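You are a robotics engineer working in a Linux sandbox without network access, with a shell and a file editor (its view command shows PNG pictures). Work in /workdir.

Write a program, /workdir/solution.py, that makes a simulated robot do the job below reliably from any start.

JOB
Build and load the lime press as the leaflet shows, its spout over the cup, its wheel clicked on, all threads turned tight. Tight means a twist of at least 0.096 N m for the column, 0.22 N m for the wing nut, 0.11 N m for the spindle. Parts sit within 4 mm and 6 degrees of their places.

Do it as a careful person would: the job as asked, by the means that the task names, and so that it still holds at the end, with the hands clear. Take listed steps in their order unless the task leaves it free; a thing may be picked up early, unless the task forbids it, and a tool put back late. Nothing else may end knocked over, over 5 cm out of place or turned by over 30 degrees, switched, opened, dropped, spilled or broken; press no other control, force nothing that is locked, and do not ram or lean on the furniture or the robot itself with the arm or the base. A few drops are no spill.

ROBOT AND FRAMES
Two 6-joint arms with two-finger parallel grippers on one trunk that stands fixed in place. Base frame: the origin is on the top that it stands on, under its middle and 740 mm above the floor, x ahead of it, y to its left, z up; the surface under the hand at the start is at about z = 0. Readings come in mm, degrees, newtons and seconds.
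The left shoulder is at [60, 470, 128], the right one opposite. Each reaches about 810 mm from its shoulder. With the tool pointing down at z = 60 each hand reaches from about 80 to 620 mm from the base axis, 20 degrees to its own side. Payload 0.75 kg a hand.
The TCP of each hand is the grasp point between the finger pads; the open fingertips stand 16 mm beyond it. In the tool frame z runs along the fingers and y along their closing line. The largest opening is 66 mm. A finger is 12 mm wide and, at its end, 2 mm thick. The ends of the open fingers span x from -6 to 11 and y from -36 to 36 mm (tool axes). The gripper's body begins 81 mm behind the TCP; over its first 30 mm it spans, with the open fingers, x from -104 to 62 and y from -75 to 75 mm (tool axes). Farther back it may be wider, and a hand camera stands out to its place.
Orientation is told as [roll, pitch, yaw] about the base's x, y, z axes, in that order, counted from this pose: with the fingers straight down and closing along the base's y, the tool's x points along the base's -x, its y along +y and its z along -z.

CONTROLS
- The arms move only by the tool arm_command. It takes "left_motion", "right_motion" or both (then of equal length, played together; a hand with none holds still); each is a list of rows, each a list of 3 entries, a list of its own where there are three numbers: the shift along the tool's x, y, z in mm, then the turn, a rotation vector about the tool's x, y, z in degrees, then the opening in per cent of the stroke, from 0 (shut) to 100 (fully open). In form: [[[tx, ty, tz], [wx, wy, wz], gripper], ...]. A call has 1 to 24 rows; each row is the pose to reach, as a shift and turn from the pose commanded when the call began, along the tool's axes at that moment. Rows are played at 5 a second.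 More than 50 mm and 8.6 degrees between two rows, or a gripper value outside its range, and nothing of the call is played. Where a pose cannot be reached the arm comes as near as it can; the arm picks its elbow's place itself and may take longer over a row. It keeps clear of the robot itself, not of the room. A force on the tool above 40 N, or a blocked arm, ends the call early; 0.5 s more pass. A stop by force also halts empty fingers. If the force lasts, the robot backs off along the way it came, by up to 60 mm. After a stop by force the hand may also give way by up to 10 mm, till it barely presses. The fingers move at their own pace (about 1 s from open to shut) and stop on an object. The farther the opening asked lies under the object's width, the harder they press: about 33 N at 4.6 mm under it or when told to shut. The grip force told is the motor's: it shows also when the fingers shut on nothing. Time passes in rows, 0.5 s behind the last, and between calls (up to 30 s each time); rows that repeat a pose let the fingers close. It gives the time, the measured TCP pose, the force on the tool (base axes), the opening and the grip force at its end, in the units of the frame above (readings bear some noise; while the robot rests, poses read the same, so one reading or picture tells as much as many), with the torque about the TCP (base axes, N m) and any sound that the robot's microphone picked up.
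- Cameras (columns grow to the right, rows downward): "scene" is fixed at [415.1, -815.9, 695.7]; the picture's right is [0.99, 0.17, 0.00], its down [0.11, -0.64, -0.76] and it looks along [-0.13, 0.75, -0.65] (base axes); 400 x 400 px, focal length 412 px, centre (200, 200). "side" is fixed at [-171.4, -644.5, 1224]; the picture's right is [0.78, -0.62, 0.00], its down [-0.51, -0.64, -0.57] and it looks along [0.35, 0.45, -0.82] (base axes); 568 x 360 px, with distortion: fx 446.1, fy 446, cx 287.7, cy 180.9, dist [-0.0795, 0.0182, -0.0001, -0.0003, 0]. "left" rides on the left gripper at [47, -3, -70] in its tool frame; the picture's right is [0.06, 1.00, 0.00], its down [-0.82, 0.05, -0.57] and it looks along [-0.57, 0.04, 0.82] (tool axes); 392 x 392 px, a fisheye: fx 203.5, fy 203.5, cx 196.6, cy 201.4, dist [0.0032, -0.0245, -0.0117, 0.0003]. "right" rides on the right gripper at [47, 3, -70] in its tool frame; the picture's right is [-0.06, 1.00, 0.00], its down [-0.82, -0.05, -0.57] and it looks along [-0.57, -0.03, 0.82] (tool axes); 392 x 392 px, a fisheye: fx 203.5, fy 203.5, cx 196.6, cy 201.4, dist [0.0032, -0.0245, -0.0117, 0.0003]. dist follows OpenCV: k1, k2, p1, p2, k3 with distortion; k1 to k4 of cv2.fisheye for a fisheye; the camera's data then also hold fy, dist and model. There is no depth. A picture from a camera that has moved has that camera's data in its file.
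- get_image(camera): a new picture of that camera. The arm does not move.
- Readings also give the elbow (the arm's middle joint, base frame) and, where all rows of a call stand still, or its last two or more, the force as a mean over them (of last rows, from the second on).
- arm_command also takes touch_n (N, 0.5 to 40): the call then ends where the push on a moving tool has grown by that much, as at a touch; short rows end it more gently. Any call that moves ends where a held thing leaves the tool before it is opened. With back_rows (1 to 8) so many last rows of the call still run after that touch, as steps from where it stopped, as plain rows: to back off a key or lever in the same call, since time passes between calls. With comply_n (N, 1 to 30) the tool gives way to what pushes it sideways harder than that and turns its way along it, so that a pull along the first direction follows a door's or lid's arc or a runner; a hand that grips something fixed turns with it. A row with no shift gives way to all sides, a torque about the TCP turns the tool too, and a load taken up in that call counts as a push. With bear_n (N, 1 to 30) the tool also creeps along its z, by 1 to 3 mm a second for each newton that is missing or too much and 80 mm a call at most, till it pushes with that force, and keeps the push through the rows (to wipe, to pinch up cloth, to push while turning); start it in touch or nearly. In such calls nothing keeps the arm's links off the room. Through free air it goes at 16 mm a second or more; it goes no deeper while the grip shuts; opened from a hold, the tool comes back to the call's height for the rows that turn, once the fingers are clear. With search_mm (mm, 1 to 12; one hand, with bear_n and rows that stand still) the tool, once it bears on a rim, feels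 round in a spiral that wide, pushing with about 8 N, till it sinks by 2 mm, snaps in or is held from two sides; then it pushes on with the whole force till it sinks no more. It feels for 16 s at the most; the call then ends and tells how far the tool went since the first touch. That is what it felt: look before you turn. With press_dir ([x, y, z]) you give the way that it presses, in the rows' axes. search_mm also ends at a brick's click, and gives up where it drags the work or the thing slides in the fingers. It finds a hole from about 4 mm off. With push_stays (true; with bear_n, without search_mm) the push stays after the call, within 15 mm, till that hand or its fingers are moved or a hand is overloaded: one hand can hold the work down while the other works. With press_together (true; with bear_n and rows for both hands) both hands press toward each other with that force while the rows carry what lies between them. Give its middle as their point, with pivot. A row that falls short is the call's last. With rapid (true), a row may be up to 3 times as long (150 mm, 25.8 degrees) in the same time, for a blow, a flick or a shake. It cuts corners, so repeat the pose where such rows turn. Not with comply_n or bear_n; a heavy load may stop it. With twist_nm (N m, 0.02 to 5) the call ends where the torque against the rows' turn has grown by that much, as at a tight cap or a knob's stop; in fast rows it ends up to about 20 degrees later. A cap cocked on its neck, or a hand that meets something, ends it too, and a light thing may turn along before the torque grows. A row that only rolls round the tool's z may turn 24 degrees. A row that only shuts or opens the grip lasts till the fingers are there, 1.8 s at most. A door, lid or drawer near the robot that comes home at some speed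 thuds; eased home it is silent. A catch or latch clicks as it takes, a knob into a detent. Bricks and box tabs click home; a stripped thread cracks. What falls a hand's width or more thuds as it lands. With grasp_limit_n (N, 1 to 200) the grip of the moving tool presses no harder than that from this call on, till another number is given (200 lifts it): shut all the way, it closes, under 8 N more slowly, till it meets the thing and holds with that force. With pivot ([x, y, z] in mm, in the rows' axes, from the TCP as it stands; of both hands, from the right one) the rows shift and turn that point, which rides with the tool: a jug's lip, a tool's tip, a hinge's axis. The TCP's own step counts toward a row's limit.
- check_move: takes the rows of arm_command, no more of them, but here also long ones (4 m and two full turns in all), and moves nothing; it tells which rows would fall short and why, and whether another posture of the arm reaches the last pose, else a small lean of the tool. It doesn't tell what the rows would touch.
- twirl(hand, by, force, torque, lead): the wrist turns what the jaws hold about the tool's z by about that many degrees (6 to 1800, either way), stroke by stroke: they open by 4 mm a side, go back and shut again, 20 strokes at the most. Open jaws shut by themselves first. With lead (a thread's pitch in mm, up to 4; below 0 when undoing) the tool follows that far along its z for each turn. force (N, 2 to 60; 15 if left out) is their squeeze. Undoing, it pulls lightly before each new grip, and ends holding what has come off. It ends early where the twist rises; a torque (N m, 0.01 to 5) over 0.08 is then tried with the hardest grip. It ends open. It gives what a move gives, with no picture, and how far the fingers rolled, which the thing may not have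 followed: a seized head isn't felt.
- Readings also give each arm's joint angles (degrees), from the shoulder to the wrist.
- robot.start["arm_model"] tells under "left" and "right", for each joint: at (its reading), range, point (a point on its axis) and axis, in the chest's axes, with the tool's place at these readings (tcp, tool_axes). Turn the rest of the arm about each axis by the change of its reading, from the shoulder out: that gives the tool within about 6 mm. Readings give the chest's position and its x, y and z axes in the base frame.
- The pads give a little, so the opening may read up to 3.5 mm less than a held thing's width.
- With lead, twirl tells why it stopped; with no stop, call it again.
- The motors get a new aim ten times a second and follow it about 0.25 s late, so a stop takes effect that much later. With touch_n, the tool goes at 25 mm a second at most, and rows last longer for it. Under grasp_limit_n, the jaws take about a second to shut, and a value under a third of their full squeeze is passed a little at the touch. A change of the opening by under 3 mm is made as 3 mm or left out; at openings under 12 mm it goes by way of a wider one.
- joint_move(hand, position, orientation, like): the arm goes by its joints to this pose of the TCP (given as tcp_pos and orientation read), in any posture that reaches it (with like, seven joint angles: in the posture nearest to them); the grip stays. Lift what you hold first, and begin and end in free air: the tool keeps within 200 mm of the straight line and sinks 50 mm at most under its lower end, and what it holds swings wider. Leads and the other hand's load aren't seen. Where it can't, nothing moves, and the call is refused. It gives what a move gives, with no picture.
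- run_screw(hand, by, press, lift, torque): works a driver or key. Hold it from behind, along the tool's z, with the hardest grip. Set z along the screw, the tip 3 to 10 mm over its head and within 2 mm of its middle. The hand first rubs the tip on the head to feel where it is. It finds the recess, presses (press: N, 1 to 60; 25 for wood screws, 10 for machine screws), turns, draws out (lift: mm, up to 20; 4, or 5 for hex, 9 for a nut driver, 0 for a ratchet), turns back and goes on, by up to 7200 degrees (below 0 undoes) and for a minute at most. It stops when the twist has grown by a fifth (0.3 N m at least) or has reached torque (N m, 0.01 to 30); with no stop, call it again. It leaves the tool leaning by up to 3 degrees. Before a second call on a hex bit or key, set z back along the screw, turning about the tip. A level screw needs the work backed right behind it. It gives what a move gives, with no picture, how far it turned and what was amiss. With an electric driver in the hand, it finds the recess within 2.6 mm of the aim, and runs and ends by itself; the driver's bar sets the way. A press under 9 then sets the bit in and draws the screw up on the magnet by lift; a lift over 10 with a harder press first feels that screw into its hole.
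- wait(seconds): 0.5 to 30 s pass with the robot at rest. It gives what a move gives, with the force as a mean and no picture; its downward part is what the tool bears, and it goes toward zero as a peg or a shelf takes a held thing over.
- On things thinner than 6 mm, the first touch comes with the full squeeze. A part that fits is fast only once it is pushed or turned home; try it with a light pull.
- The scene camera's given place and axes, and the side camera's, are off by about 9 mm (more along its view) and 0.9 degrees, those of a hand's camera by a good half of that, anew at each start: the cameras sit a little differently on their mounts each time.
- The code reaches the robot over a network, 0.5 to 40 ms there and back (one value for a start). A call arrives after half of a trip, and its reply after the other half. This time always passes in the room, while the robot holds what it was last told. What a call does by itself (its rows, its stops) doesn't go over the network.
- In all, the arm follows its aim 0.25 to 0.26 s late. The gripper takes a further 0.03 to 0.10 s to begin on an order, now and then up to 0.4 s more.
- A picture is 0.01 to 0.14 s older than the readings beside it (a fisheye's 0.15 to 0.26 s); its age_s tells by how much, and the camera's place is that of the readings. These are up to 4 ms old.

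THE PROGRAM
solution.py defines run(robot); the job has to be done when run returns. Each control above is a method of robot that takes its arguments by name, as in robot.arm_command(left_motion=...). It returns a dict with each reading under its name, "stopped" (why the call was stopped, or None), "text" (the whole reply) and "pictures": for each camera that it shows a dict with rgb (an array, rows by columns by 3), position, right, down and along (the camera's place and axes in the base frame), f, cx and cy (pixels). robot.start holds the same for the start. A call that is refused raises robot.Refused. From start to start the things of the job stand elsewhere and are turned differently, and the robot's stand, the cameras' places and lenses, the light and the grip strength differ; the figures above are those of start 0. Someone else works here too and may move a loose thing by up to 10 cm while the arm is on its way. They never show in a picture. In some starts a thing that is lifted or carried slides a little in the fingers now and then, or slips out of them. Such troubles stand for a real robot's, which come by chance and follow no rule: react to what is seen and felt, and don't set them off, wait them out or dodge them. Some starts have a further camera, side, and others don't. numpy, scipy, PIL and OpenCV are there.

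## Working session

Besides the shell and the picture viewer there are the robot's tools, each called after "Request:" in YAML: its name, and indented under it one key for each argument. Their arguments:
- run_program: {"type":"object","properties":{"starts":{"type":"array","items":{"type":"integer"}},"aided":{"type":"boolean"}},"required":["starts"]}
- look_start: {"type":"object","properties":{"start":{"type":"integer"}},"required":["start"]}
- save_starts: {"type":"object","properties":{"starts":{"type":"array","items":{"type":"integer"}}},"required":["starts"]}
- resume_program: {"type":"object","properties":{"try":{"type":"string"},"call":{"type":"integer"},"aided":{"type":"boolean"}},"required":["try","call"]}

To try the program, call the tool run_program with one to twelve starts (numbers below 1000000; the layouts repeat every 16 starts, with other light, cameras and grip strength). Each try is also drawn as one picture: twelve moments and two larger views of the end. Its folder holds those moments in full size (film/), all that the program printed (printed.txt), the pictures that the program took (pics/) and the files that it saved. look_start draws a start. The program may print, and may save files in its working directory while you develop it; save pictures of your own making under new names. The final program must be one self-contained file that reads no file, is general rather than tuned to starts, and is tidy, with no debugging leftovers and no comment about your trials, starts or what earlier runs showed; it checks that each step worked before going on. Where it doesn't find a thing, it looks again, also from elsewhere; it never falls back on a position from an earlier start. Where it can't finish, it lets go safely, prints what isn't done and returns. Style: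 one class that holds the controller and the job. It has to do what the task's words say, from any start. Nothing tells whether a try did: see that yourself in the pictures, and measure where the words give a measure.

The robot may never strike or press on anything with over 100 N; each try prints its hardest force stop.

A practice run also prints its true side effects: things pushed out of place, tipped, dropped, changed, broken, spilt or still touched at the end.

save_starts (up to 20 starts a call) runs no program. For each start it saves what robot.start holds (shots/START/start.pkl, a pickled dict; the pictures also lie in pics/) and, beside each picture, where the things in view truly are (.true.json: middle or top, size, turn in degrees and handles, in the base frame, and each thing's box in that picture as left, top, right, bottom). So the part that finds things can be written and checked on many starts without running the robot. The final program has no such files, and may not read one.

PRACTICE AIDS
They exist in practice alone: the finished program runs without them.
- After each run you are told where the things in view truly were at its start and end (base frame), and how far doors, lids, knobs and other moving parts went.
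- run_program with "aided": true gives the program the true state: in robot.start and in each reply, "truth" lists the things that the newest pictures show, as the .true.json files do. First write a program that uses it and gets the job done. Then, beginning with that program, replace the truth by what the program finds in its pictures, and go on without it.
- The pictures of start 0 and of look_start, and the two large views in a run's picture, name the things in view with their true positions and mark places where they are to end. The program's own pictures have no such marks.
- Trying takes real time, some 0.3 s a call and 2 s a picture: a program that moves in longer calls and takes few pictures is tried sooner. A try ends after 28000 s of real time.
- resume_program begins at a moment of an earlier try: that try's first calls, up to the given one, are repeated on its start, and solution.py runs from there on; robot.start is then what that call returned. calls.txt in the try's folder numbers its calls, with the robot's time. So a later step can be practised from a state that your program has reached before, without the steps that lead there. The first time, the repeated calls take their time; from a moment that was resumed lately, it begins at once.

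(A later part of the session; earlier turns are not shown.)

```bash
cd /workdir && cat src/a_geom.py src/b_vision.py
```

```text
"""Builds and loads the lime press with two arms, guided by the hand cameras."""
import contextlib
import itertools
from types import SimpleNamespace as Data

import cv2
import numpy as np
from scipy.spatial import ConvexHull

HANDS = ("left", "right")
OPEN = 66.0
DEBUG = True
X, Y, Z = np.eye(3)


# ---------------------------------------------------------------- poses (4 x 4, mm, degrees)

def unit(v):
    v = np.asarray(v, float)
    return v / (np.linalg.norm(v, axis=-1, keepdims=True) + 1e-12)


def norm(v):
    return float(np.linalg.norm(v))


def turn(vector):
    return cv2.Rodrigues(np.radians(np.asarray(vector, float)))[0]


def turn_vector(rotation):
    return np.degrees(cv2.Rodrigues(np.ascontiguousarray(rotation))[0].ravel())


def turn_onto(a, b):
    """The shortest turn that takes direction a to direction b."""
    axis = np.cross(a, b)
    return turn(unit(axis) * np.degrees(np.arctan2(norm(axis), np.dot(a, b))))


def angle(a, b):
    return float(np.degrees(np.arctan2(norm(np.cross(a, b)), np.dot(a, b))))


def heading(v):
    return float(np.degrees(np.arctan2(v[1], v[0])))


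def wrap(degrees, period=360):
    return (degrees + period / 2) % period - period / 2


def pose(position=(0, 0, 0), rotation=np.eye(3)):
    result = np.eye(4)
    result[:3, :3], result[:3, 3] = rotation, position
    return result


def inverse(frame):
    return pose(-frame[:3, :3].T @ frame[:3, 3], frame[:3, :3].T)


def place(frame, points):
    return np.asarray(points, float) @ frame[:3, :3].T + frame[:3, 3]


def moved(frame, shift):
    return pose(frame[:3, 3] + shift, frame[:3, :3])


def nudged(frame, step):
    """The frame shifted by step[:3] and turned about its origin by step[3:], in outer axes."""
    return pose(frame[:3, 3] + step[:3], turn(step[3:]) @ frame[:3, :3])


def difference(frame, other):
    """The step that nudges other onto frame."""
    return np.r_[frame[:3, 3] - other[:3, 3], turn_vector(frame[:3, :3] @ other[:3, :3].T)]


def swung(frame, centre, vector):
    rotation = turn(vector)
    return pose(centre + rotation @ (frame[:3, 3] - centre), rotation @ frame[:3, :3])


DOWN = np.diag([-1.0, 1.0, -1.0])


def tool_axes(yaw, lean=0.0):
    """Fingers down and closing level; a positive lean points them forward, away from the camera."""
    return turn(Z * yaw) @ turn(-Y * lean) @ DOWN


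# ---------------------------------------------------------------- the arms

UPPER_ARM, FOREARM, HAND_LENGTH = np.array([60.0, 0.0, 300.0]), 300.3, 199.8
WRIST_TO_TOOL = np.array([[0.0, 0.0, 1.0], [0.0, 1.0, 0.0], [-1.0, 0.0, 0.0]])
JOINT_PLAY = np.array([0.27, 0.55, 0.52, 0.2, 0.22, 0.36])
JOINT_LIMITS = np.array([[-170, -98, 24, -120, 18, -168], [170, 66, 172, 120, 121, 168]])


def arm_frames(shoulder, q):
    """Elbow, wrist, joint axes and tool pose for six joint angles (counted as on the right arm)."""
    waist = turn(Z * q[0])
    upper = waist @ turn(Y * q[1])
    fore = upper @ turn(Y * (q[2] - 90))
    rolled = fore @ turn(X * q[3])
    hand = rolled @ turn(Y * q[4])
    elbow = shoulder + upper @ UPPER_ARM
    wrist = elbow + fore[:, 0] * FOREARM
    axes = np.array([Z, waist[:, 1], waist[:, 1], fore[:, 0], rolled[:, 1], hand[:, 0]])
    return elbow, wrist, axes, pose(wrist + hand[:, 0] * HAND_LENGTH, hand @ turn(X * q[5]) @ WRIST_TO_TOOL)


def forward(shoulder, q):
    return arm_frames(shoulder, q)[3]


def joints_for(shoulder, tool):
    """Joint angles for a tool pose; beyond the reach the arm comes out straight."""
    wrist = tool[:3, 3] - HAND_LENGTH * tool[:3, 2] - shoulder
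    upper, bend = norm(UPPER_ARM), np.degrees(np.arctan2(UPPER_ARM[0], UPPER_ARM[2]))
    span = np.clip(norm(wrist), 20, upper + FOREARM - 1e-6)
    at_shoulder = np.degrees(np.arccos((upper ** 2 + span ** 2 - FOREARM ** 2) / (2 * upper * span)))
    at_elbow = np.degrees(np.arccos((upper ** 2 + FOREARM ** 2 - span ** 2) / (2 * upper * FOREARM)))
    q = [heading(wrist), angle(wrist, Z) - at_shoulder - bend, 180 - at_elbow + bend]
    m = (turn(Z * q[0]) @ turn(Y * (q[1] + q[2] - 90))).T @ tool[:3, :3] @ WRIST_TO_TOOL.T
    hand = [np.arctan2(m[1, 0], -m[2, 0]), np.arccos(np.clip(m[0, 0], -1, 1)), np.arctan2(m[0, 1], m[0, 2])]
    return np.r_[q, np.degrees(hand)]


def reach_to_spare(shoulder, tool):
    """How far a pose is from the end of the arm's reach (mm) or of a joint's range (degrees)."""
    q = joints_for(shoulder, tool)
    stretch = 603 - norm(tool[:3, 3] - HAND_LENGTH * tool[:3, 2] - shoulder)
    return min(stretch, np.delete(q - JOINT_LIMITS[0], 2).min(), (JOINT_LIMITS[1] - q).min())


def sag(shoulder, q):
    """How far the command has to lead each joint to carry the arm's own weight."""
    elbow, wrist, axes, tool = arm_frames(shoulder, q)
    hand = place(tool, [-10, 0, -110])

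    def lever(joint, pivot, mass):
        return axes[joint] @ np.cross(mass - pivot, -Z) / 300

    return -np.array([0, 0.2 * lever(1, shoulder, elbow) + 0.42 * lever(1, shoulder, hand),
                      0.52 * lever(2, elbow, hand), lever(3, wrist, hand), 0.75 * lever(4, wrist, hand), 0])


# ---------------------------------------------------------------- solids and their outlines

def circle(radius, z, centre=(0, 0), count=40):
    a = np.linspace(0, 2 * np.pi, count, endpoint=False)
    return np.c_[centre[0] + radius * np.cos(a), centre[1] + radius * np.sin(a), np.full(count, float(z))]


def solid(*corners):
    corners = np.vstack(corners).astype(float)
    faces = np.unique(np.round(ConvexHull(corners).equations, 5), axis=0)
    return Data(corners=corners, centre=corners.mean(0), faces=faces, low=corners.min(0), high=corners.max(0),
                hollow=None)


def cylinder(radius, low, high, centre=(0, 0)):
    count = 40 if radius > 12 else 24
    radius *= 1 + 3.3 / count ** 2
    return solid(circle(radius, low, centre, count), circle(radius, high, centre, count))


def box(xs, ys, zs):
    return solid(list(itertools.product(xs, ys, zs)))


def hull(corners, eye):
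    """Those corners that make the outline of a convex solid, in order."""
    rays = unit(corners - eye)
    mean = unit(rays.mean(0))
    for _ in range(20):
        worst = np.argmin(rays @ mean)
        if rays[worst] @ mean > 0.05:
            break
        mean = unit(mean + 0.2 * rays[worst])
    local = rays @ turn_onto(Z, mean + 1e-6 * X)
    flat = local[:, :2] / np.maximum(local[:, 2:], 0.01)
    return corners[cv2.convexHull(flat.astype(np.float32), returnPoints=False).ravel()]


def line_edges(chain, inside, eye, closed=True, spacing=0.011):
    """Samples along a chain of points, each as (point, point further on, point on the inner side)."""
    chain = np.vstack([chain, chain[:1]]) if closed else np.asarray(chain, float)
    run = np.r_[0, np.cumsum(np.linalg.norm(np.diff(unit(chain - eye), axis=0), axis=1) + 1e-9)]
    count = max(3, int(run[-1] / spacing))
    at = (np.arange(count) + 0.5) * run[-1] / count
    piece = np.searchsorted(run, at) - 1
    along = chain[piece + 1] - chain[piece]
    points = chain[piece] + along * ((at - run[piece]) / (run[piece + 1] - run[piece]))[:, None]
    return np.stack([points, points + 0.3 * unit(along), points + 0.3 * unit(inside - points)], 1)


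def hidden(points, eye, body):
    """Whether the solid lies between the eye and each point."""
    start = body.faces[:, :3] @ eye + body.faces[:, 3] + 0.15
    slope = (points - eye) @ body.faces[:, :3].T
    cross = -start / np.where(np.abs(slope) < 1e-9, 1e-9, slope)
    enter = np.where(slope < 0, cross, 0).max(1)
    leave = np.where(slope >= 0, cross, 1).min(1)
    return enter < leave


def gleam(form, eye, up, spacing=0.011):
    """The edges of the bands in which a round steel shape mirrors what is above it, and so looks grey."""
    pieces = []
    for body in form.solids:
        normal, ray = unit(body.corners * [1, 1, 0]), unit(body.corners - eye)
        facing = (ray * normal).sum(1, keepdims=True)
        lit = body.corners[(facing[:, 0] < 0.1) & ((ray - 2 * facing * normal) @ up > -0.1)]
        lit = lit if len(lit) > 3 else body.corners
        edges = line_edges(hull(lit, eye), lit.mean(0), eye, spacing=spacing)
        for other in form.solids:
            if other is not body:
                edges = edges[~hidden(edges[:, 0], eye, other)]
        pieces.append(edges)
    return np.vstack(pieces)


def outline(form, eye, spacing=0.011):
    """The visible edges of a shape: the outlines of its solids, its upper rims and the floor of its hollow."""
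    pieces = []
    for body in form.solids:
        edges = line_edges(hull(body.corners, eye), body.centre, eye, spacing=spacing)
        for other in form.solids:
            if other is not body:
                edges = edges[~hidden(edges[:, 0], eye, other)]
        pieces.append(edges)
    for rim in form.rims:
        if eye[2] - rim[0, 2] > 0.15 * norm(eye - rim.mean(0)):
            edges = line_edges(rim, rim.mean(0), eye, spacing=spacing)
            for body in form.solids:
                edges = edges[~hidden(edges[:, 0] + Z * 0.1, eye, body)]
            on_outline = np.linalg.norm(edges[:, None, 0] - np.vstack(pieces)[:, 0], axis=2).min(1, initial=99.0)
            pieces.append(edges[on_outline > 0.55 * spacing * norm(eye - rim.mean(0))])
    if form.hollow and eye[2] > form.hollow[2] + 10:
        radius, floor, top = form.hollow
        edges = line_edges(circle(radius, floor), Z * floor, eye, spacing=spacing)
        at_top = edges[:, 0] + (eye - edges[:, 0]) * (top - floor) / (eye[2] - floor)
        pieces.append(edges[np.hypot(*at_top[:, :2].T) < radius - 1.5])
    return np.vstack(pieces)


# ---------------------------------------------------------------- pictures

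def to_pixels(lens, points):
    """Pixels of points given in the axes of a fisheye camera."""
    off_axis = np.hypot(points[..., 0], points[..., 1]) + 1e-9
    theta = np.minimum(np.arctan2(off_axis, points[..., 2]), 1.35)
    k, t = lens.dist, theta * theta
    scale = lens.f * theta * (1 + t * (k[0] + t * (k[1] + t * (k[2] + t * k[3])))) / off_axis
    return points[..., :2] * scale[..., None] + lens.centre


def pixel_rays(lens, pixels):
    flat = (np.asarray(pixels, float) - lens.centre) / lens.f
    radius = np.linalg.norm(flat, axis=-1, keepdims=True) + 1e-9
    k, grid = lens.dist, np.linspace(0, 1.35, 200)
    t = grid * grid
    theta = np.interp(radius, grid * (1 + t * (k[0] + t * (k[1] + t * (k[2] + t * k[3])))), grid)
    return np.concatenate([flat / radius * np.sin(theta), np.cos(theta)], -1)


def project(view, points):
    return to_pixels(view.lens, (points - view.camera[:3, 3]) @ view.camera[:3, :3])


def sample(image, pixels, outside=0):
    flat = np.ascontiguousarray(pixels.reshape(-1, 2), np.float32)
    padded = np.zeros((-(-len(flat) // 1024) * 1024 or 1024, 2), np.float32)
    padded[:len(flat)] = flat
    values = cv2.remap(image, padded.reshape(-1, 1024, 2), None, cv2.INTER_LINEAR, borderValue=outside)
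    return values.reshape(-1, *image.shape[2:])[:len(flat)].reshape(*pixels.shape[:-1], *image.shape[2:])


def paint(mask, lens, seen_at, solids):
    """Marks where solids appear, given their frame in the camera's axes."""
    for body in solids:
        corners = place(seen_at, body.corners)
        if corners[:, 2].max() > 5:
            rim = line_edges(hull(corners, np.zeros(3)), corners.mean(0), np.zeros(3), spacing=0.03)[:, 0]
            cv2.fillPoly(mask, [np.round(to_pixels(lens, rim) * 8).astype(np.int32)], 1, shift=3)
    return mask


def grown(mask, pixels):
    return cv2.dilate(mask, cv2.getStructuringElement(cv2.MORPH_ELLIPSE, (2 * pixels + 1,) * 2))


def edge_hits(lens, image, blocked, edges, reach):
    """Looks across each edge sample for the picture's edge: place, outward normal and weight.

    In an image of one channel only a fall from the inside outward counts.
    """
    pixels = to_pixels(lens, edges)
    at, along = pixels[:, 0], unit(pixels[:, 1] - pixels[:, 0])
    normal = along[:, ::-1] * [1, -1]
    normal *= np.where(((pixels[:, 2] - at) * normal).sum(1) > 0, -1, 1)[:, None]
    steps = np.arange(-np.ceil(2 * reach) - 2, np.ceil(2 * reach) + 2.1) / 2
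    line = at[:, None] + steps[:, None] * normal[:, None]
    profile = sum(sample(image, line + side * along[:, None]) for side in (-1, 0, 1)) / 3
    fall = profile[:, :-2] - profile[:, 2:]
    fall = np.linalg.norm(fall, axis=2) if fall.ndim == 3 else fall
    steps, rows = steps[1:-1], np.arange(len(at))
    peak = (fall[:, 1:-1] >= fall[:, :-2]) & (fall[:, 1:-1] >= fall[:, 2:])
    best = np.argmax(fall[:, 1:-1] * peak * np.exp(-0.7 * (steps[1:-1] / reach) ** 2), 1) + 1
    left, top, right = fall[rows, best - 1], fall[rows, best], fall[rows, best + 1]
    offset = steps[best] + 0.25 * np.clip((right - left) / (2 * top - left - right + 1e-6), -2, 2)
    found = at + normal * offset[:, None]
    seen = (sample(blocked, at, 1) == 0)
    weight = np.clip(top - 0.3, 0, 1) * peak[rows, best - 1] * seen * (sample(blocked, found, 1) == 0)
    return found, normal, weight, seen


def fit(sights, frames_of, information, reaches, start=None):
    """Finds the parameters that lay model edges on picture edges, under a prior around zero.

    Each sight has lens, image, blocked and edges(eye); frames_of(x) gives the model's frame in
    the camera's axes for each of them.
    """
    x = np.zeros(len(information)) if start is None else start.copy()
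    posterior, support, count = information, 0.0, 0
    for reach in reaches:
        frames = frames_of(x)
        shifted = [frames_of(x + 0.01 * axis) for axis in np.eye(len(x))]
        slopes, gaps, weights, seen = [], [], [], []
        for index, (sight, frame) in enumerate(zip(sights, frames)):
            edges = sight.edges(inverse(frame)[:3, 3])
            found, normal, weight, shown = edge_hits(sight.lens, sight.image, sight.blocked, place(frame, edges), reach)
            points = np.array([place(each[index], edges[:, 0]) for each in [frames] + shifted])
            gap = ((to_pixels(sight.lens, points) - found) * normal).sum(2)
            slopes.append((gap[1:] - gap[0]).T * 100)
            gaps.append(gap[0]), weights.append(weight), seen.append(shown)
        slope, gap, weight, seen = np.vstack(slopes), np.hstack(gaps), np.hstack(weights), np.hstack(seen)
        step, noise = np.zeros(len(x)), max(0.9, reach / 2.5)
        for scale in np.geomspace(reach, max(0.45, reach / 6), 6):
            trust = weight / (1 + ((gap + slope @ step) / scale) ** 2) ** 1.5 / noise ** 2
            posterior = information + slope.T @ (slope * trust[:, None])
            step = -np.linalg.solve(posterior, slope.T @ (gap * trust) + information @ x)
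        x = x + step
        count = int(seen.sum())
        support = float((np.minimum(2 * weight, 1) * (np.abs(gap + slope @ step) < 0.8)).sum() / max(count, 1))
    return Data(x=x, information=posterior, support=support, count=count)


def colour_image(rgb):
    return 6 * np.log(cv2.GaussianBlur(rgb.astype(np.float32), (0, 0), 0.7) + 40)


def edge_field(image):
    """Strength and direction of the edges in an image, the direction as a doubled angle."""
    across, down = (cv2.Sobel(image, -1, *order, scale=0.125) for order in ((1, 0), (0, 1)))
    field = np.dstack([(across ** 2 - down ** 2).sum(2), (2 * across * down).sum(2)])
    strength = np.linalg.norm(field, axis=2, keepdims=True) + 1e-6
    return cv2.GaussianBlur(field / strength * np.clip(np.sqrt(strength) - 0.15, 0, 0.8), (0, 0), 0.8)


def red_image(rgb):
    r, g, b = cv2.split(cv2.GaussianBlur(rgb.astype(np.float32), (0, 0), 0.7))
    return 9 * (r - 2 * g + b) / (cv2.GaussianBlur(r, (0, 0), 4) + 80)


def grey_image(rgb):
    red, _, blue = cv2.split(np.log(cv2.GaussianBlur(rgb.astype(np.float32), (0, 0), 0.8) + 10))
    return 8 * (blue - red)


def slope_field(image):
    """The direction in which an image of one channel rises, shortened where it barely does."""
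    image = cv2.GaussianBlur(image, (0, 0), 1.0)
    field = np.dstack([cv2.Sobel(image, -1, *order, scale=0.125) for order in ((1, 0), (0, 1))])
    return field / np.maximum(np.linalg.norm(field, axis=2, keepdims=True), 0.3)


def dark_image(rgb):
    return -colour_image(rgb.max(2))


FINGER_OUTLINE = np.array([[21, 25.7, -45.8], [8.85, 0.2, 14.2], [-1, 0.1, 14.2], [-23.7, 6.1, -49.8]])


def finger_edges(width):
    pieces = []
    for side in (-1, 1):
        corners = (FINGER_OUTLINE + Y * width / 2) * [1, side, 1]
        inside = np.array([4, side * (width / 2 + 3), -8])
        for first, low, high, count in ((0, 0.25, 0.95, 12), (1, 0.15, 0.85, 4), (2, 0.04, 0.7, 12)):
            along = corners[first + 1] - corners[first]
            points = corners[first] + np.linspace(low, high, count)[:, None] * along
            pieces.append(np.stack([points, points + 0.3 * unit(along), points + 0.3 * unit(inside - points)], 1))
    return np.vstack(pieces)


def gripper_mask(lens, mount, width, size):
    """Where the gripper itself, or the rim of the lens, fills a hand camera's picture."""
    mask = np.ones(size, np.uint8)
    cv2.circle(mask, tuple(np.round(lens.centre).astype(int).tolist()), int(1.1 * lens.f), 0, -1)
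    mask[int(lens.centre[1] + 0.58 * lens.f):] = 1
    mask[:2] = mask[:, :2] = mask[:, -2:] = 1
    for side in (-1, 1):
        corners = (FINGER_OUTLINE + Y * width / 2) * [1, side, 1]
        rim = np.vstack([np.linspace(a, b, 8) for a, b in zip(corners, corners[1:])])
        rim = to_pixels(lens, place(inverse(mount), rim))
        far = lens.centre[0] + side * size[1]
        rim = np.vstack([[[far, rim[2, 1] - 12], rim[2] + [side * 25, -8]], rim[2:], [[far, size[0] * 2]]])
        cv2.fillPoly(mask, [np.round(rim).astype(np.int32)], 1)
    return mask
```

```bash
cd /workdir && cat src/c_parts.py src/d_search.py
```

```text
# ---------------------------------------------------------------- the parts (origin under the middle)

def shape(*solids, rims=(), hollow=None, cue=None, mark=None, period=0, lies=None, rests=()):
    """hollow: radius, floor and top of a well. cue: the material that shows on the solid mark (or on all).

    period: the turn about z after which it looks the same, 0 if round. lies: its tilt when on its side.
    rests: for bright steel, the tilts and heights of its middle at which it can lie on the table and the boards.
    """
    height, solids[0].hollow = max(body.high[2] for body in solids), hollow
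    return Data(solids=solids, rims=rims, hollow=hollow, cue=cue, marks=[mark] if mark else solids, period=period,
                lies=lies, rests=rests, height=height, middle=Z * height / 2)


def wing(side):
    rim = ((7.5, 1), (13.3, 3.2), (19.5, 11.5), (18.6, 17.8), (15.2, 20.6), (10.5, 18), (7.3, 10))
    return solid([[side * x, y, z] for x, z in rim for y in (-1.6, 1.6)])


PLATE_TOP, RING_AT, PRESS_AT, STUD_SPAN, STUD_TOP = 18.0, -45.1, 22.9, 70.0, 34.0
LIME_ROOM = 4.6
PEDESTAL = cylinder(30, PLATE_TOP, 60, (PRESS_AT, 0))
STUDS = [cylinder(3.7, PLATE_TOP, STUD_TOP, (PRESS_AT, side * STUD_SPAN)) for side in (1, -1)]
PLATE = box((-76.6, 76.6), (-99.1, 99.1), (10.6, PLATE_TOP))
BASE = shape(box((-78, 78), (-100, 100), (0, PLATE_TOP)), PEDESTAL, cylinder(27, PLATE_TOP, 25, (RING_AT, 0)), *STUDS)
LEAFLET = shape(solid([[x, y, z] for x, z in ((182, 0), (332, 260), (420, 0), (420, 260)) for y in (-232, 228)]))
BLOCK_HOLE = np.array([101.0, -60.0, 41.0])
BLOCK = shape(box((-19.4, 19.4), (-19.4, 19.4), (-31, 0)),
              rims=[circle(6.3, 0), circle(27.4, 0, count=4) @ turn(Z * 45)])
TRAY = shape(box((-135, 135), (-120, 120), (0, 10)), solid(BLOCK.solids[0].corners + BLOCK_HOLE),
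             *(box((8, 52), (y - 4, y + 4), (10, 22)) for y in (-45, 45)),
             *(cylinder(4, 10, 25, (x, 88)) for x in (-95, -35)), cue="tray")
TABLE = box((-900, 900), (-900, 900), (-50, 0))
MAST = [cylinder(62, 0, 10), cylinder(60, 10, 45), cylinder(28, 45, 700)]
COLUMN_PLACES = np.array([[100.0, 85.0, 10.0], [100.0, 25.0, 10.0]])
BOARD = shape(box((-135, 135), (-120, 120), (0, 10)), cue="white")

SHAPES = {
    "cup": shape(cylinder(21.9, 0, 36), rims=[circle(21.9, 36), circle(18.9, 36)], cue="blue", mark=cylinder(21, 20, 36)),
    "pan": shape(cylinder(41.9, 8.3, 27), cylinder(33, 0, 8.3), box((38, 59.5), (-6.2, 6.2), (11, 18.6)),
                 rims=[circle(41.5, 27)], hollow=(41.1, 11.2, 27), cue="grey", period=360),
    "disc": shape(cylinder(25.3, 1.5, 8), rims=[circle(4.6, 8)], cue="black"),
    "basket": shape(cylinder(29.2, 0, 62), rims=[circle(28.8, 62)], hollow=(27.6, 0, 62), cue="grey",
                    mark=cylinder(29, 45, 62)),
    "lime": shape(cylinder(22.6, 0, 12), rims=[circle(20.7, 12)], cue="green"),
    "plunger": shape(cylinder(25.3, 0.5, 10), cylinder(8.7, 10, 56), rims=[circle(8.7, 56)], cue="wood",
                     mark=cylinder(25, 6, 14)),
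    "column": shape(cylinder(9.6, 0, 138.5), cylinder(3.9, 138.5, 167), rims=[circle(9.6, 138.5)], cue="steel",
                    mark=cylinder(9.6, 136, 144), lies=90, rests=((90, 9.6), (90, 19.6), (85, 15), (95, 15))),
    "crossbar": shape(box((-88, 88), (-15, 15), (0, 12)), cylinder(11.9, 12, 18), cue="red", period=180,
                      rims=[circle(6.7, 18), *(circle(4.4, 12, (x, 0)) for x in (-STUD_SPAN, STUD_SPAN))]),
    "washer": shape(cylinder(11, 0, 3), rims=[circle(4.85, 3)], cue="steel"),
    "nut": shape(cylinder(7.8, 0, 9.6), wing(1), wing(-1), cue="brass", period=180, lies=90),
    "spindle": shape(cylinder(5.8, 0, 50), cylinder(14, 50, 66), cylinder(5.6, 66, 78), cue="steel", lies=81,
                     rests=((81, 12), (81, 22), (69, 19), (93.5, 15.3))),
    "wheel": shape(solid(circle(28, 0), circle(28, 17), circle(26.3, 20), circle(22, 22)), cue="black"),
}
TOP_RIMS = {"washer": ((11, 3),), "nut": ((7.8, 9.6), (4.2, 9.6)), "spindle": ((14, 66), (5.6, 78))}


def crossbar_with(fitted):
    """The crossbar on the columns' studs, with the round bodies of parts on it, each given as kind and place."""
    studs = [(side * STUD_SPAN, 0) for side in (1, -1)]
    solids = [*SHAPES["crossbar"].solids, *(cylinder(3.9, 12, 28.5, at) for at in studs)]
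    rims = [circle(6.7, 18), circle(11.9, 18), *(circle(3.6, 28.5, at) for at in studs),
            np.array([[-88.0, -15, 12], [88, -15, 12], [88, 15, 12], [-88, 15, 12]])]
    for kind, at in fitted:
        solids += [solid(body.corners + at) for body in SHAPES[kind].solids[:1 if kind == "nut" else None]]
        rims += [circle(radius, z) + at for radius, z in TOP_RIMS[kind]]
    return shape(*solids, rims=rims)


PAD = np.array([3.0, 0.0, 16.5])
ANY_SPIN, LEANS, STEEP_LEANS = range(0, 360, 15), (0, 10, -10, 20, -20, 30, -30, 38, 46), (48, 56, 64, 75, 90, -48, -56, -64)


def grips(point, width, depth, squeeze=200, spins=ANY_SPIN, leans=LEANS, gap=16, cost=0, side=0, low=False):
    """Tool poses in a part's axes that hold it at a point, with the fingertips reaching depth beyond it.

    With a side of 90 or -90 the fingers close along the part's own axis. A low grip needs the tips on the floor.
    """
    return [Data(tool=pose(point - axes @ (PAD - Z * depth), axes), point=point, lean=lean, width=width, squeeze=squeeze,
                 depth=depth, low=low, opening=min(OPEN, width + gap), cost=cost + 0.25 * abs(lean))
            for spin in spins for lean in leans for axes in [turn(X * side) @ tool_axes(spin, lean)]]


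GRIPS = {
    "cup": grips(Z * 27, 43.8, 11, squeeze=9),
    "pan": [grip for at in range(50, 320, 20)
            for grip in grips(turn(Z * at) @ [41.2, 0, 22], 1.6, 6, spins=(at + 90, at - 90), leans=LEANS[:7], gap=20)],
    "disc": grips(Z * 5.5, 50.6, 4, gap=12, leans=LEANS[:8]),
    "basket": grips(Z * 50, 58.4, 11, squeeze=20),
    "lime": grips(Z * 9, 45.2, 4, squeeze=5, leans=LEANS[:8]),
    "plunger": grips(Z * 49, 17.4, 8),
    "column": grips(Z * 126, 19.2, 13, leans=LEANS + STEEP_LEANS[:5]),
    "crossbar": grips(Z * 6.5, 30, 6, spins=(0, 180)),
    "washer": grips(Z * 1.5, 22, 3.5, low=True),
    "nut": (grips(Z * 5.5, 15.6, 4, spins=(0, 180))
            + grips(Z * 13, 39, 4.5, spins=(90, 270), leans=LEANS + STEEP_LEANS + (-75, -90), gap=12)
            + grips(Z * 13.5, 38, 9.5, spins=(75, 105, 255, 285), leans=STEEP_LEANS + (-75, -90), gap=12, cost=45, low=True)
            + [grip for side in (90, -90) for depth in (4.5, -1)
               for grip in grips(Z * 4.8, 9.6, depth, spins=(0, 180), leans=range(-45, 46, 15), gap=12, cost=10 - 2 * depth, side=side)]),
    "spindle": grips(Z * 58, 28, 8, leans=LEANS + STEEP_LEANS) + grips(Z * 38, 11.6, 4, leans=(64, 75, 90), gap=12, cost=40),
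    "wheel": grips(Z * 12, 56, 8),
}


def base_edges(eye):
    """The edges at which the base's red falls off: round the plate, at the ring and at the studs."""
    plate = line_edges(hull(PLATE.corners, eye), PLATE.centre, eye, spacing=0.018)
    pieces = [plate[(np.abs(plate[:, 0, 0]) < 68) | (np.abs(plate[:, 0, 1]) < 90)]]
    out = circle(1, 0)
    along, near = np.cross(Z, out), out @ (eye - X * RING_AT) > 25
    for radius, side in ((24.0, -1), (26.7, 1)):
        points = X * RING_AT + out * radius + Z * (PLATE_TOP + 7.3 * (near == (side < 0)))[:, None]
        pieces.append(np.stack([points, points + 0.3 * along, points + 0.3 * side * out], 1))
    for stud in STUDS:
        edges = line_edges(hull(stud.corners, eye), stud.centre, eye)
        pieces.append(np.stack([edges[:, 0], edges[:, 1], 2 * edges[:, 0] - edges[:, 2]], 1))
    edges = np.vstack(pieces)
    return edges[~hidden(edges[:, 0], eye, PEDESTAL)]


# ---------------------------------------------------------------- room that the hand needs

def lattice(xs, ys, zs, spacing=16):
    axes = [np.linspace(low, high, int((high - low) / spacing) + 2) for low, high in (xs, ys, zs)]
    points = np.array(list(itertools.product(*axes)))
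    return points[((points == points.min(0)) | (points == points.max(0))).any(1)]


HAND_POINTS = np.vstack([lattice((-42, 24), (-76, 76), (-110, -76)), lattice((-104, -42), (-24, 24), (-145, -84)),
                         lattice((30, 62), (-12, 12), (-96, -70)), lattice((-30, 30), (-30, 30), (-200, -125), 25)])
FINGER_POINTS = np.vstack([lattice((back, front), (0, thick), (z, z + 0.01), 10)[::2] for z, back, front, thick in (
    (16.5, -1, 9, 2), (8, -4, 10, 4), (0, -7, 11, 7), (-12, -14, 12, 11), (-25, -22, 14, 14), (-40, -31, 17, 17),
    (-56, -40, 20, 19))])


def finger_points(width):
    right = FINGER_POINTS + Y * width / 2
    return np.vstack([right, right * [1, -1, 1]])


def surface_points(solids):
    points = []
    for body in solids:
        corners = body.corners[::max(1, len(body.corners) // 20)]
        for edge in ConvexHull(corners).simplices[:, :2]:
            a, b = corners[edge]
            points.append(np.linspace(a, b, int(norm(a - b) / 14) + 2))
    return np.unique(np.round(np.vstack(points), 1), axis=0)


def distance_to(obstacles, points):
    """The least distance of the points from any of these (frame, solids), at most 60 mm."""
    least = 60.0
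    for frame, solids in obstacles:
        local = (points - frame[:3, 3]) @ frame[:3, :3]
        for body in solids:
            near = local[((local > body.low - least) & (local < body.high + least)).all(1)]
            if len(near):
                gaps = (near @ body.faces[:, :3].T + body.faces[:, 3]).max(1)
                if body.hollow:
                    radius, floor, _ = body.hollow
                    gaps = np.maximum(gaps, np.minimum(radius - np.hypot(*near[:, :2].T), near[:, 2] - floor))
                least = min(least, gaps.min())
            if least < 0:
                return least
    return least


def distance_to_link(points, a, b):
    along = np.clip((points - a) @ (b - a) / norm(b - a) ** 2, 0, 1)
    return np.linalg.norm(points - a - along[:, None] * (b - a), axis=1).min()


def site(position, entry, step=2.0, release=0.0, yaw=0, sink=3.0, push=9.0, on=None, high=False, play=0.0,
         slack=(3, 3.5, 3.5, 5, 4)):
    """A seat in the base's axes, entered at the height entry; the hand lets go at the height release.

    The hand aims up to push past the entry. The load is in when it has sunk by sink; else it is tried a step aside.
    on: the loose part that it lies in. high: it is on the crossbar. play: how far a part can lie off its middle.
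    slack: how far a part may be seen aside, above, below, tilted and turned, and still count as seated.
    """
    return Data(at=pose(position, turn(Z * yaw)), entry=entry, step=step, release=release, sink=sink, push=push, on=on,
                play=play, slack=np.array(slack, float), high=high)


# How a threaded part is held (height on it, depth of the fingertips, shift along the pads, width, the widths that
# tell a good hold, opening, squeeze), its pitch, the rise of torque that tells the end of its thread and the torque,
# over the wrist's friction, that is tight.
THREADS = {
    "column": Data(height=126, depth=13, shift=0, width=19.2, held=(17, 21), opening=31, squeeze=16, pitch=1.25,
                   notice=0.06, tight=0.12),
    "nut": Data(height=6, depth=8, shift=1.5, width=15.6, held=(13.8, 16.2), opening=52, squeeze=200, pitch=1.25,
                notice=0.07, tight=0.31),
    "spindle": Data(height=58, depth=8, shift=0, width=28, held=(25.5, 31.5), opening=44, squeeze=14, pitch=5,
                    notice=0.08, tight=0.19),
}


# ---------------------------------------------------------------- finding parts in pictures

def ramp(values, low, high):
    return np.clip((values - low) / (high - low), 0, 1)


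def white_of(views):
    """The colour of a white-grey surface in a camera's pictures, from its least warm bright pixels."""
    colours = np.log(np.vstack([view.rgb[view.blocked == 0] for view in views]) + 4.0)
    level = np.percentile(colours[:, 1], 75)
    colours = colours[(colours[:, 1] > np.median(colours[:, 1])) & (colours.max(1) < np.log(250))]
    warmth = colours[:, 0] - colours[:, 2]
    white = np.median(colours[warmth <= np.percentile(warmth, 8)], 0)
    return np.clip(white - white[1], [-0.08, 0, -0.2], [0.13, 0, 0.05]) + level


def cue_image(view, cue):
    """How much each pixel looks like a material."""
    logs = np.log(cv2.GaussianBlur(view.rgb.astype(np.float32), (0, 0), 0.6) + 4) - view.arm.white.astype(np.float32)
    light = logs[..., 1]
    red, blue = logs[..., 0] - light, logs[..., 2] - light
    neutral = ramp(red - blue, 0.4, 0.24) * ramp(blue - red, 0.4, 0.25)
    brown = ramp(red - blue, 0.3, 0.45) * ramp(red + blue, 0.25, 0.15) * ramp(red, 0.05, 0.15)
    return dict(blue=ramp(blue - red, 0.2, 0.45), green=ramp(red, 0.06, -0.03) * ramp(blue, -0.2, -0.45),
                red=ramp(red + blue, 0.2, 0.45), brass=ramp(blue + 0.3 * red, -0.38, -0.6) * ramp(red, -0.02, 0.05),
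                black=neutral * ramp(light, -0.55, -0.9), steel=neutral * ramp(light, -1.5, -1.1),
                grey=neutral * ramp(light, -0.05, -0.3) * ramp(light, -1.5, -1.1),
                white=neutral * ramp(light, -0.4, -0.15), wood=brown * ramp(light, 0.0, -0.2) * ramp(red + blue, -0.04, -0.1),
                tray=brown * ramp(red + blue, -0.09, -0.04) * ramp(light, -0.05, -0.25))[cue]


GRID_STEP = 2.0
GRID = np.stack(np.meshgrid(np.arange(-60, 640, GRID_STEP), np.arange(-600, 600, GRID_STEP), indexing="ij"), -1)


def plan_view(views, cue, height, window=np.s_[:]):
    """A cue on a level plane, as all views together show it, and how well each place is seen."""
    points = np.dstack([GRID[window], np.full(GRID[window].shape[:2], float(height))])
    total, seen = 0.0, 0.0
    for view in views:
        pixels, ray = project(view, points), view.camera[:3, 3] - points
        distance = np.linalg.norm(ray, axis=2)
        weight = (sample(view.blocked, pixels, 1) == 0) * ramp(ray[..., 2] / distance, 0.4, 1) ** 2 * (300 / distance) ** 2
        total, seen = total + weight * sample(cue_image(view, cue), pixels), seen + weight
    return (total / (seen + 1e-3)).astype(np.float32), seen


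def clear_sight(points, eye, obstacles):
    """Whether each point can be seen from the eye past these (frame, solids)."""
    clear = np.ones(len(points), bool)
    for frame, solids in obstacles:
        local, start = (points - frame[:3, 3]) @ frame[:3, :3], (eye - frame[:3, 3]) @ frame[:3, :3]
        low, high = np.minimum(local.min(0, initial=1e4), start), np.maximum(local.max(0, initial=-1e4), start)
        for body in solids:
            if (body.high > low).all() and (body.low < high).all():
                past = ~hidden(local + 2 * unit(start - local), start, body)
                if body.hollow:
                    radius, floor, top = body.hollow
                    at_top = local + (start - local) * ((top - local[:, 2]) / (start[2] - local[:, 2]))[:, None]
                    past |= (np.hypot(*at_top[:, :2].T) < radius) & (np.hypot(*local[:, :2].T) < radius) & (local[:, 2] > floor - 3)
                clear &= past
    return clear


def fit_part(form, guess, views, doubt, reaches, wobble=0.12, hiding=()):
    """Lays a shape on its edges in the views. doubt: how far the guess may be off (shift and turn)."""
    middle, gleams = place(guess, form.middle), form.rests and abs(guess[2, 2]) < 0.5
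    hiding = [(inverse(guess) @ frame, solids) for frame, solids in hiding]

    def frame_of(x):
        return moved(swung(guess, middle, x[3:6]), x[:3])

    def frames_of(x):
        frame = frame_of(x)
        return [pose(rotation=turn([*x[6 + 2 * index:][:2], 0])) @ inverse(view.camera) @ frame
                for index, view in enumerate(views)]

    def edges(eye):
        found = gleam(form, eye, guess[2, :3]) if gleams else outline(form, eye)
        clear = clear_sight(found[:, 0], eye, hiding)
        return found[clear] if clear.any() else found

    sights = [Data(lens=view.lens, image=grey_image(view.rgb) if gleams else view.image, blocked=view.blocked, edges=edges)
              for view in views]
    information = np.eye(6 + 2 * len(views)) / (wobble if len(views) > 1 else 0.01) ** 2
    information[:6, :6] = np.diag(np.asarray(doubt, float) ** -2) if np.ndim(doubt) == 1 else np.linalg.inv(doubt)
    result = fit(sights, frames_of, information, reaches)
    result.frame, result.doubt = frame_of(result.x), np.linalg.inv(result.information)[:6, :6]
    return result


def edges_met(view, field, edges, shifts):
    """How well edge samples, moved by each of the shifts, meet the edges of a view."""
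    along = unit(project(view, edges[:, 1]) - project(view, edges[:, 0]))
    direction = np.c_[along[:, 1] ** 2 - along[:, 0] ** 2, -2 * along[:, 0] * along[:, 1]]
    return (sample(field, project(view, edges[:, 0] + shifts[:, None])) * direction).sum((1, 2))


def best_shifts(form, guesses, views, span, hiding=(), count=3):
    """The frames near the guesses at which a shape's outline meets most edges; span is the range in x, y, z."""
    axes = [np.arange(-(half // 1.5), half // 1.5 + 1) * 1.5 for half in span]
    shifts = np.array(list(itertools.product(*axes)))
    scores = np.zeros((len(guesses), len(shifts)))
    for view in views:
        eye, field = view.camera[:3, 3], edge_field(view.image) * (view.blocked == 0)[..., None]
        for guess, score in zip(guesses, scores):
            edges = place(guess, outline(form, place(inverse(guess), eye), spacing=0.016))
            edges = edges[clear_sight(edges[:, 0], eye, hiding)]
            score += edges_met(view, field, edges, shifts) / (len(edges) + 20)
    found = []
    for _ in range(count):
        guess, shift = np.unravel_index(scores.argmax(), scores.shape)
        found.append(moved(guesses[guess], shifts[shift]))
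        scores[guess, np.linalg.norm(shifts - shifts[shift], axis=1) < 3.5] = -np.inf
    return found


def refit(form, guesses, views, span, tilt, hiding=(), wobble=0.12):
    """The best fit of a shape near any of the guesses; tilt is how far these may be turned out of level."""
    doubt = (2, 2, min(2.0, span[2] + 0.5), tilt, tilt, 6)
    fits = [fit_part(form, frame, views, doubt, (4, 2.5, 2) if tilt < 2 else (6, 4, 2.5, 2), wobble, hiding)
            for frame in best_shifts(form, guesses, views, span, hiding, 3 if len(guesses) == 1 else 6)]
    return max(fits, key=lambda result: result.support)


def aim_spout(form, frame, views, hiding=()):
    """Fits the pan anew after turning it so that its spout meets most edges."""
    guesses = [frame @ pose(rotation=turn(Z * yaw)) for yaw in np.arange(0, 360, 1.5)]
    scores = np.zeros(len(guesses))
    for view in views:
        field = edge_field(view.image) * (view.blocked == 0)[..., None]
        for index, guess in enumerate(guesses):
            eye = place(inverse(guess), view.camera[:3, 3])
            edges = line_edges(hull(form.solids[2].corners, eye), form.solids[2].centre, eye, spacing=0.006)
            edges = place(guess, edges[~hidden(edges[:, 0], eye, form.solids[0])])
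            scores[index] += edges_met(view, field, edges, np.zeros((1, 3)))[0]
    best = guesses[np.argmax(scores + 0.5 * (np.roll(scores, 1) + np.roll(scores, -1)))]
    return fit_part(form, best, views, (1, 1, 0.5, 0.3, 0.3, 2), (2.5, 2), hiding=hiding)


def lying_steel(form, frame, views, floors, hiding=(), span=13.5, yaws=range(0, 360, 8)):
    """The pose of a steel part on its side, found by its grey bands; floors are what it may lie on."""
    fields = [slope_field(grey_image(view.rgb)) * (view.blocked == 0)[..., None] for view in views]

    def match(guess, shifts):
        total = 0.0
        for view, field in zip(views, fields):
            eye = view.camera[:3, 3]
            edges = place(guess, gleam(form, place(inverse(guess), eye), guess[2, :3], 0.016))
            edges = edges[clear_sight(edges[:, 0], eye, hiding)]
            at = project(view, edges)
            inward = unit(at[:, 1] - at[:, 0])[:, ::-1] * [1, -1]
            inward *= np.sign(((at[:, 2] - at[:, 0]) * inward).sum(1, keepdims=True))
            total += (sample(field, project(view, edges[:, 0] + shifts[:, None])) * inward).sum((1, 2)) / (len(edges) + 10)
        return total / len(views)

    steps = np.arange(-span, span + 1, 1.5)
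    shifts, fits = np.array(list(itertools.product(steps, steps, [0]))), []
    for tilt, height in form.rests:
        middle = np.r_[place(frame, form.middle)[:2], height]
        guesses = [pose(middle - axes @ form.middle, axes) for yaw in yaws for axes in [turn(Z * yaw) @ turn(Y * tilt)]]
        scores = np.array([match(guess, shifts) for guess in guesses])
        guess, shift = np.unravel_index(scores.argmax(), scores.shape)
        result = fit_part(form, moved(guesses[guess], shifts[shift]), views, (2, 2, 0.7, 0.7, 0.7, 5), (4, 2.5, 2), hiding=hiding)
        points = place(result.frame, surface_points(form.solids))
        along = (points - result.frame[:3, 3]) @ result.frame[:3, 2] / form.height
        gaps = [abs(distance_to(floors, points[end])) for end in (along < 0.5, along > 0.5)]
        result.support = match(result.frame, np.zeros((1, 3)))[0] - 0.15 - 0.1 * ramp(max(gaps), 2, 5)
        fits.append(result)
    return max(fits, key=lambda result: result.support)


def levelled(form, frame):
    return pose(place(frame, form.middle) - form.middle, turn(Z * heading(frame[:3, 0])))


def rest_near(form, frame, views, floors, hiding=(), span=9):
    """The pose in which a loose part rests, found anew round an earlier estimate."""
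    middle, axis = place(frame, form.middle), frame[:3, 2]
    if abs(axis[2]) < 0.6 and form.rests:
        return lying_steel(form, frame, views, floors, hiding)
    if abs(axis[2]) < 0.6:
        rolls = (-16, 0, 16) if form.period else (0,)
        guesses = [swung(swung(frame, middle, axis * roll), middle, Z * yaw) for roll in rolls for yaw in range(0, 360, 15)]
        rough = best_shifts(form, guesses, views, (4.5, 4.5, 3), hiding, 4)
        return refit(form, rough + [frame], views, (span, span, 4.5), 6, hiding)
    if form.height > 100:
        return refit(form, [pose(middle - form.middle)], views, (span + 4, span + 4, 1.5), 0.4, hiding)
    level = levelled(form, frame)
    result = refit(form, [frame, level], views, (span, span, 6), 6, hiding)
    if result.support < 0.6:
        tipped = [swung(level, middle, turn(Z * side) @ X * 15) for side in range(0, 360, 45)]
        result = max(result, refit(form, tipped, views, (span + 4, span + 4, 7.5), 6, hiding), key=lambda each: each.support)
    flat = refit(form, [levelled(form, result.frame)], views, (3, 3, 3), 0.4, hiding)
    if flat.support > 0.9 * result.support:
        result = flat
    return aim_spout(form, result.frame, views, hiding) if form.period == 360 else result


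def colour_match(form, frame, views):
    """How much of a shape's own material the views show inside its outline."""
    values = []
    for view in views:
        inside = paint(np.zeros_like(view.blocked), view.lens, inverse(view.camera) @ frame, form.marks)
        values.append(cue_image(view, form.cue)[(inside > 0) & (view.blocked == 0)])
    values = np.hstack(values)
    return float(values.mean()) if len(values) else 0.0


def find_patch(views, cue, height, closing, free=lambda point: True):
    """The frame of the largest oblong of a material, with x along its long side."""
    window = np.s_[::2, ::2]
    patch = (plan_view(views, cue, height, window)[0] > 0.45).astype(np.uint8)
    patch = cv2.morphologyEx(patch, cv2.MORPH_OPEN, np.ones((3, 3), np.uint8))
    patch = cv2.morphologyEx(patch, cv2.MORPH_CLOSE, np.ones((closing, closing), np.uint8))
    patch = cv2.morphologyEx(patch, cv2.MORPH_OPEN, np.ones((11, 11), np.uint8))
    count, labels = cv2.connectedComponents(patch)
    patches = [GRID[window][labels == label] for label in range(1, count)]
    patches = [points for points in patches if len(points) > 1000 and free(np.r_[points.mean(0), height])]
    if not patches:
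        return None
    points = max(patches, key=len)
    centre, size, yaw = cv2.minAreaRect(points.astype(np.float32))
    return pose([*centre, 0], turn(Z * (yaw + 90 * (size[0] < size[1]))))


def resting(form, tilt):
    """The shape on a floor at height 0, its middle over the origin; when tilted its top points along x."""
    axes = turn(Y * tilt) @ turn(Z * 90 * (tilt % 180 > 0))
    low = min((body.corners @ axes[2]).min() for body in form.solids)
    return pose(-axes @ form.middle * [1, 1, 0] - Z * low, axes)


def laid(form, frame, point, yaw):
    """A frame turned to a yaw and set to rest on a level floor, its middle over the point and any wings level."""
    lying, axes = abs(frame[2, 2]) < 0.6, frame[:3, :3]
    axes = turn(Z * (yaw - heading(axes[:, 2 if lying else 0]))) @ axes
    axes = turn_onto(axes[:, 2], turn(Z * yaw) @ turn(Y * (form.lies if lying else 0)) @ Z) @ axes
    if form.period:
        axes = turn_onto(axes[:, 0], unit(axes[:, 0] * [1, 1, 0])) @ axes
    low = min((body.corners @ axes[2]).min() for body in form.solids)
    return pose(point - axes @ form.middle * [1, 1, 0] - Z * low, axes)


def likely_places(form, views, tilts, levels):
    """Poses at which the shape's material stands out from its surroundings, as (contrast, frame)."""
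    found = []
    for tilt, floor in itertools.product(tilts, levels):
        rest = resting(form, tilt)
        marks = [place(rest, body.corners) for body in (form.solids if tilt else form.marks)]
        plan, seen = plan_view(views, form.cue, floor + np.vstack(marks)[:, 2].mean() + 2)
        period = 360 if tilt % 180 else form.period
        yaws = np.arange(0, period, 15) if period else [0]
        half = int(np.abs(np.vstack(marks)[:, :2]).max() / GRID_STEP) + 8
        scores = []
        for yaw in yaws:
            inside = np.zeros((2 * half + 1,) * 2, np.uint8)
            for mark in marks:
                cells = (mark @ turn(Z * yaw).T)[:, 1::-1] / GRID_STEP + half
                cv2.fillConvexPoly(inside, cv2.convexHull(np.round(cells * 4).astype(np.int32)), 1, shift=2)
            around = grown(inside, 5) - grown(inside, 1)
            scores.append(cv2.filter2D(plan, -1, inside / inside.sum() - around / around.sum(), borderType=cv2.BORDER_REPLICATE))
        score = np.max(scores, 0) * (seen > 0.15)
        for _ in range(14):
            cell = np.unravel_index(score.argmax(), score.shape)
            if score[cell] > 0.1:
                yaw = yaws[np.argmax([each[cell] for each in scores])]
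                found.append((score[cell], pose([*GRID[cell], floor], turn(Z * yaw)) @ rest))
            cv2.circle(score, (int(cell[1]), int(cell[0])), int(0.6 * half), 0, -1)
    return sorted(found, key=lambda entry: -entry[0])


def best_views(form, frame, views, count):
    """Those views that show most of a shape, and largest."""
    def worth(view):
        points = place(frame, np.vstack([body.corners for body in form.marks]))
        free = (sample(view.blocked, project(view, points), 1) == 0).mean()
        return free ** 2 / norm(points.mean(0) - view.camera[:3, 3]) if free > 0.4 else 0
    return [view for view in sorted(views, key=worth, reverse=True)[:count] if worth(view) > 0]


def sightings(form, views, tilts, levels, free, floors, known):
    """Likely poses of a shape at free places, the best match first; known things are left out of the views."""
    masked = []
    for view in views:
        cover = np.zeros_like(view.blocked)
        for frame, solids in known:
            paint(cover, view.lens, inverse(view.camera) @ frame, solids)
        masked.append(Data(**{**vars(view), "blocked": view.blocked | grown(cover, 2)}))
    found = []
    places = [entry for entry in likely_places(form, masked, tilts, levels) if free(place(entry[1], form.middle))]
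    for contrast, frame in places[:8]:
        showing = best_views(form, frame, masked, 3)
        if not showing:
            continue
        if form.rests and abs(frame[2, 2]) < 0.6:
            yaws = heading(frame[:3, 2]) + np.array([-10, 0, 10, 170, 180, 190])
            result = lying_steel(form, frame, showing, floors, span=15, yaws=yaws)
        else:
            result = refit(form, [frame], showing, (9, 9, 7.5), 2 if form.height > 100 else 7, wobble=0.25)
        if free(place(result.frame, form.middle)):
            found.append(Data(frame=result.frame, match=contrast + 1.5 * result.support, contrast=contrast, support=result.support))
    return sorted(found, key=lambda entry: -entry.match)
```

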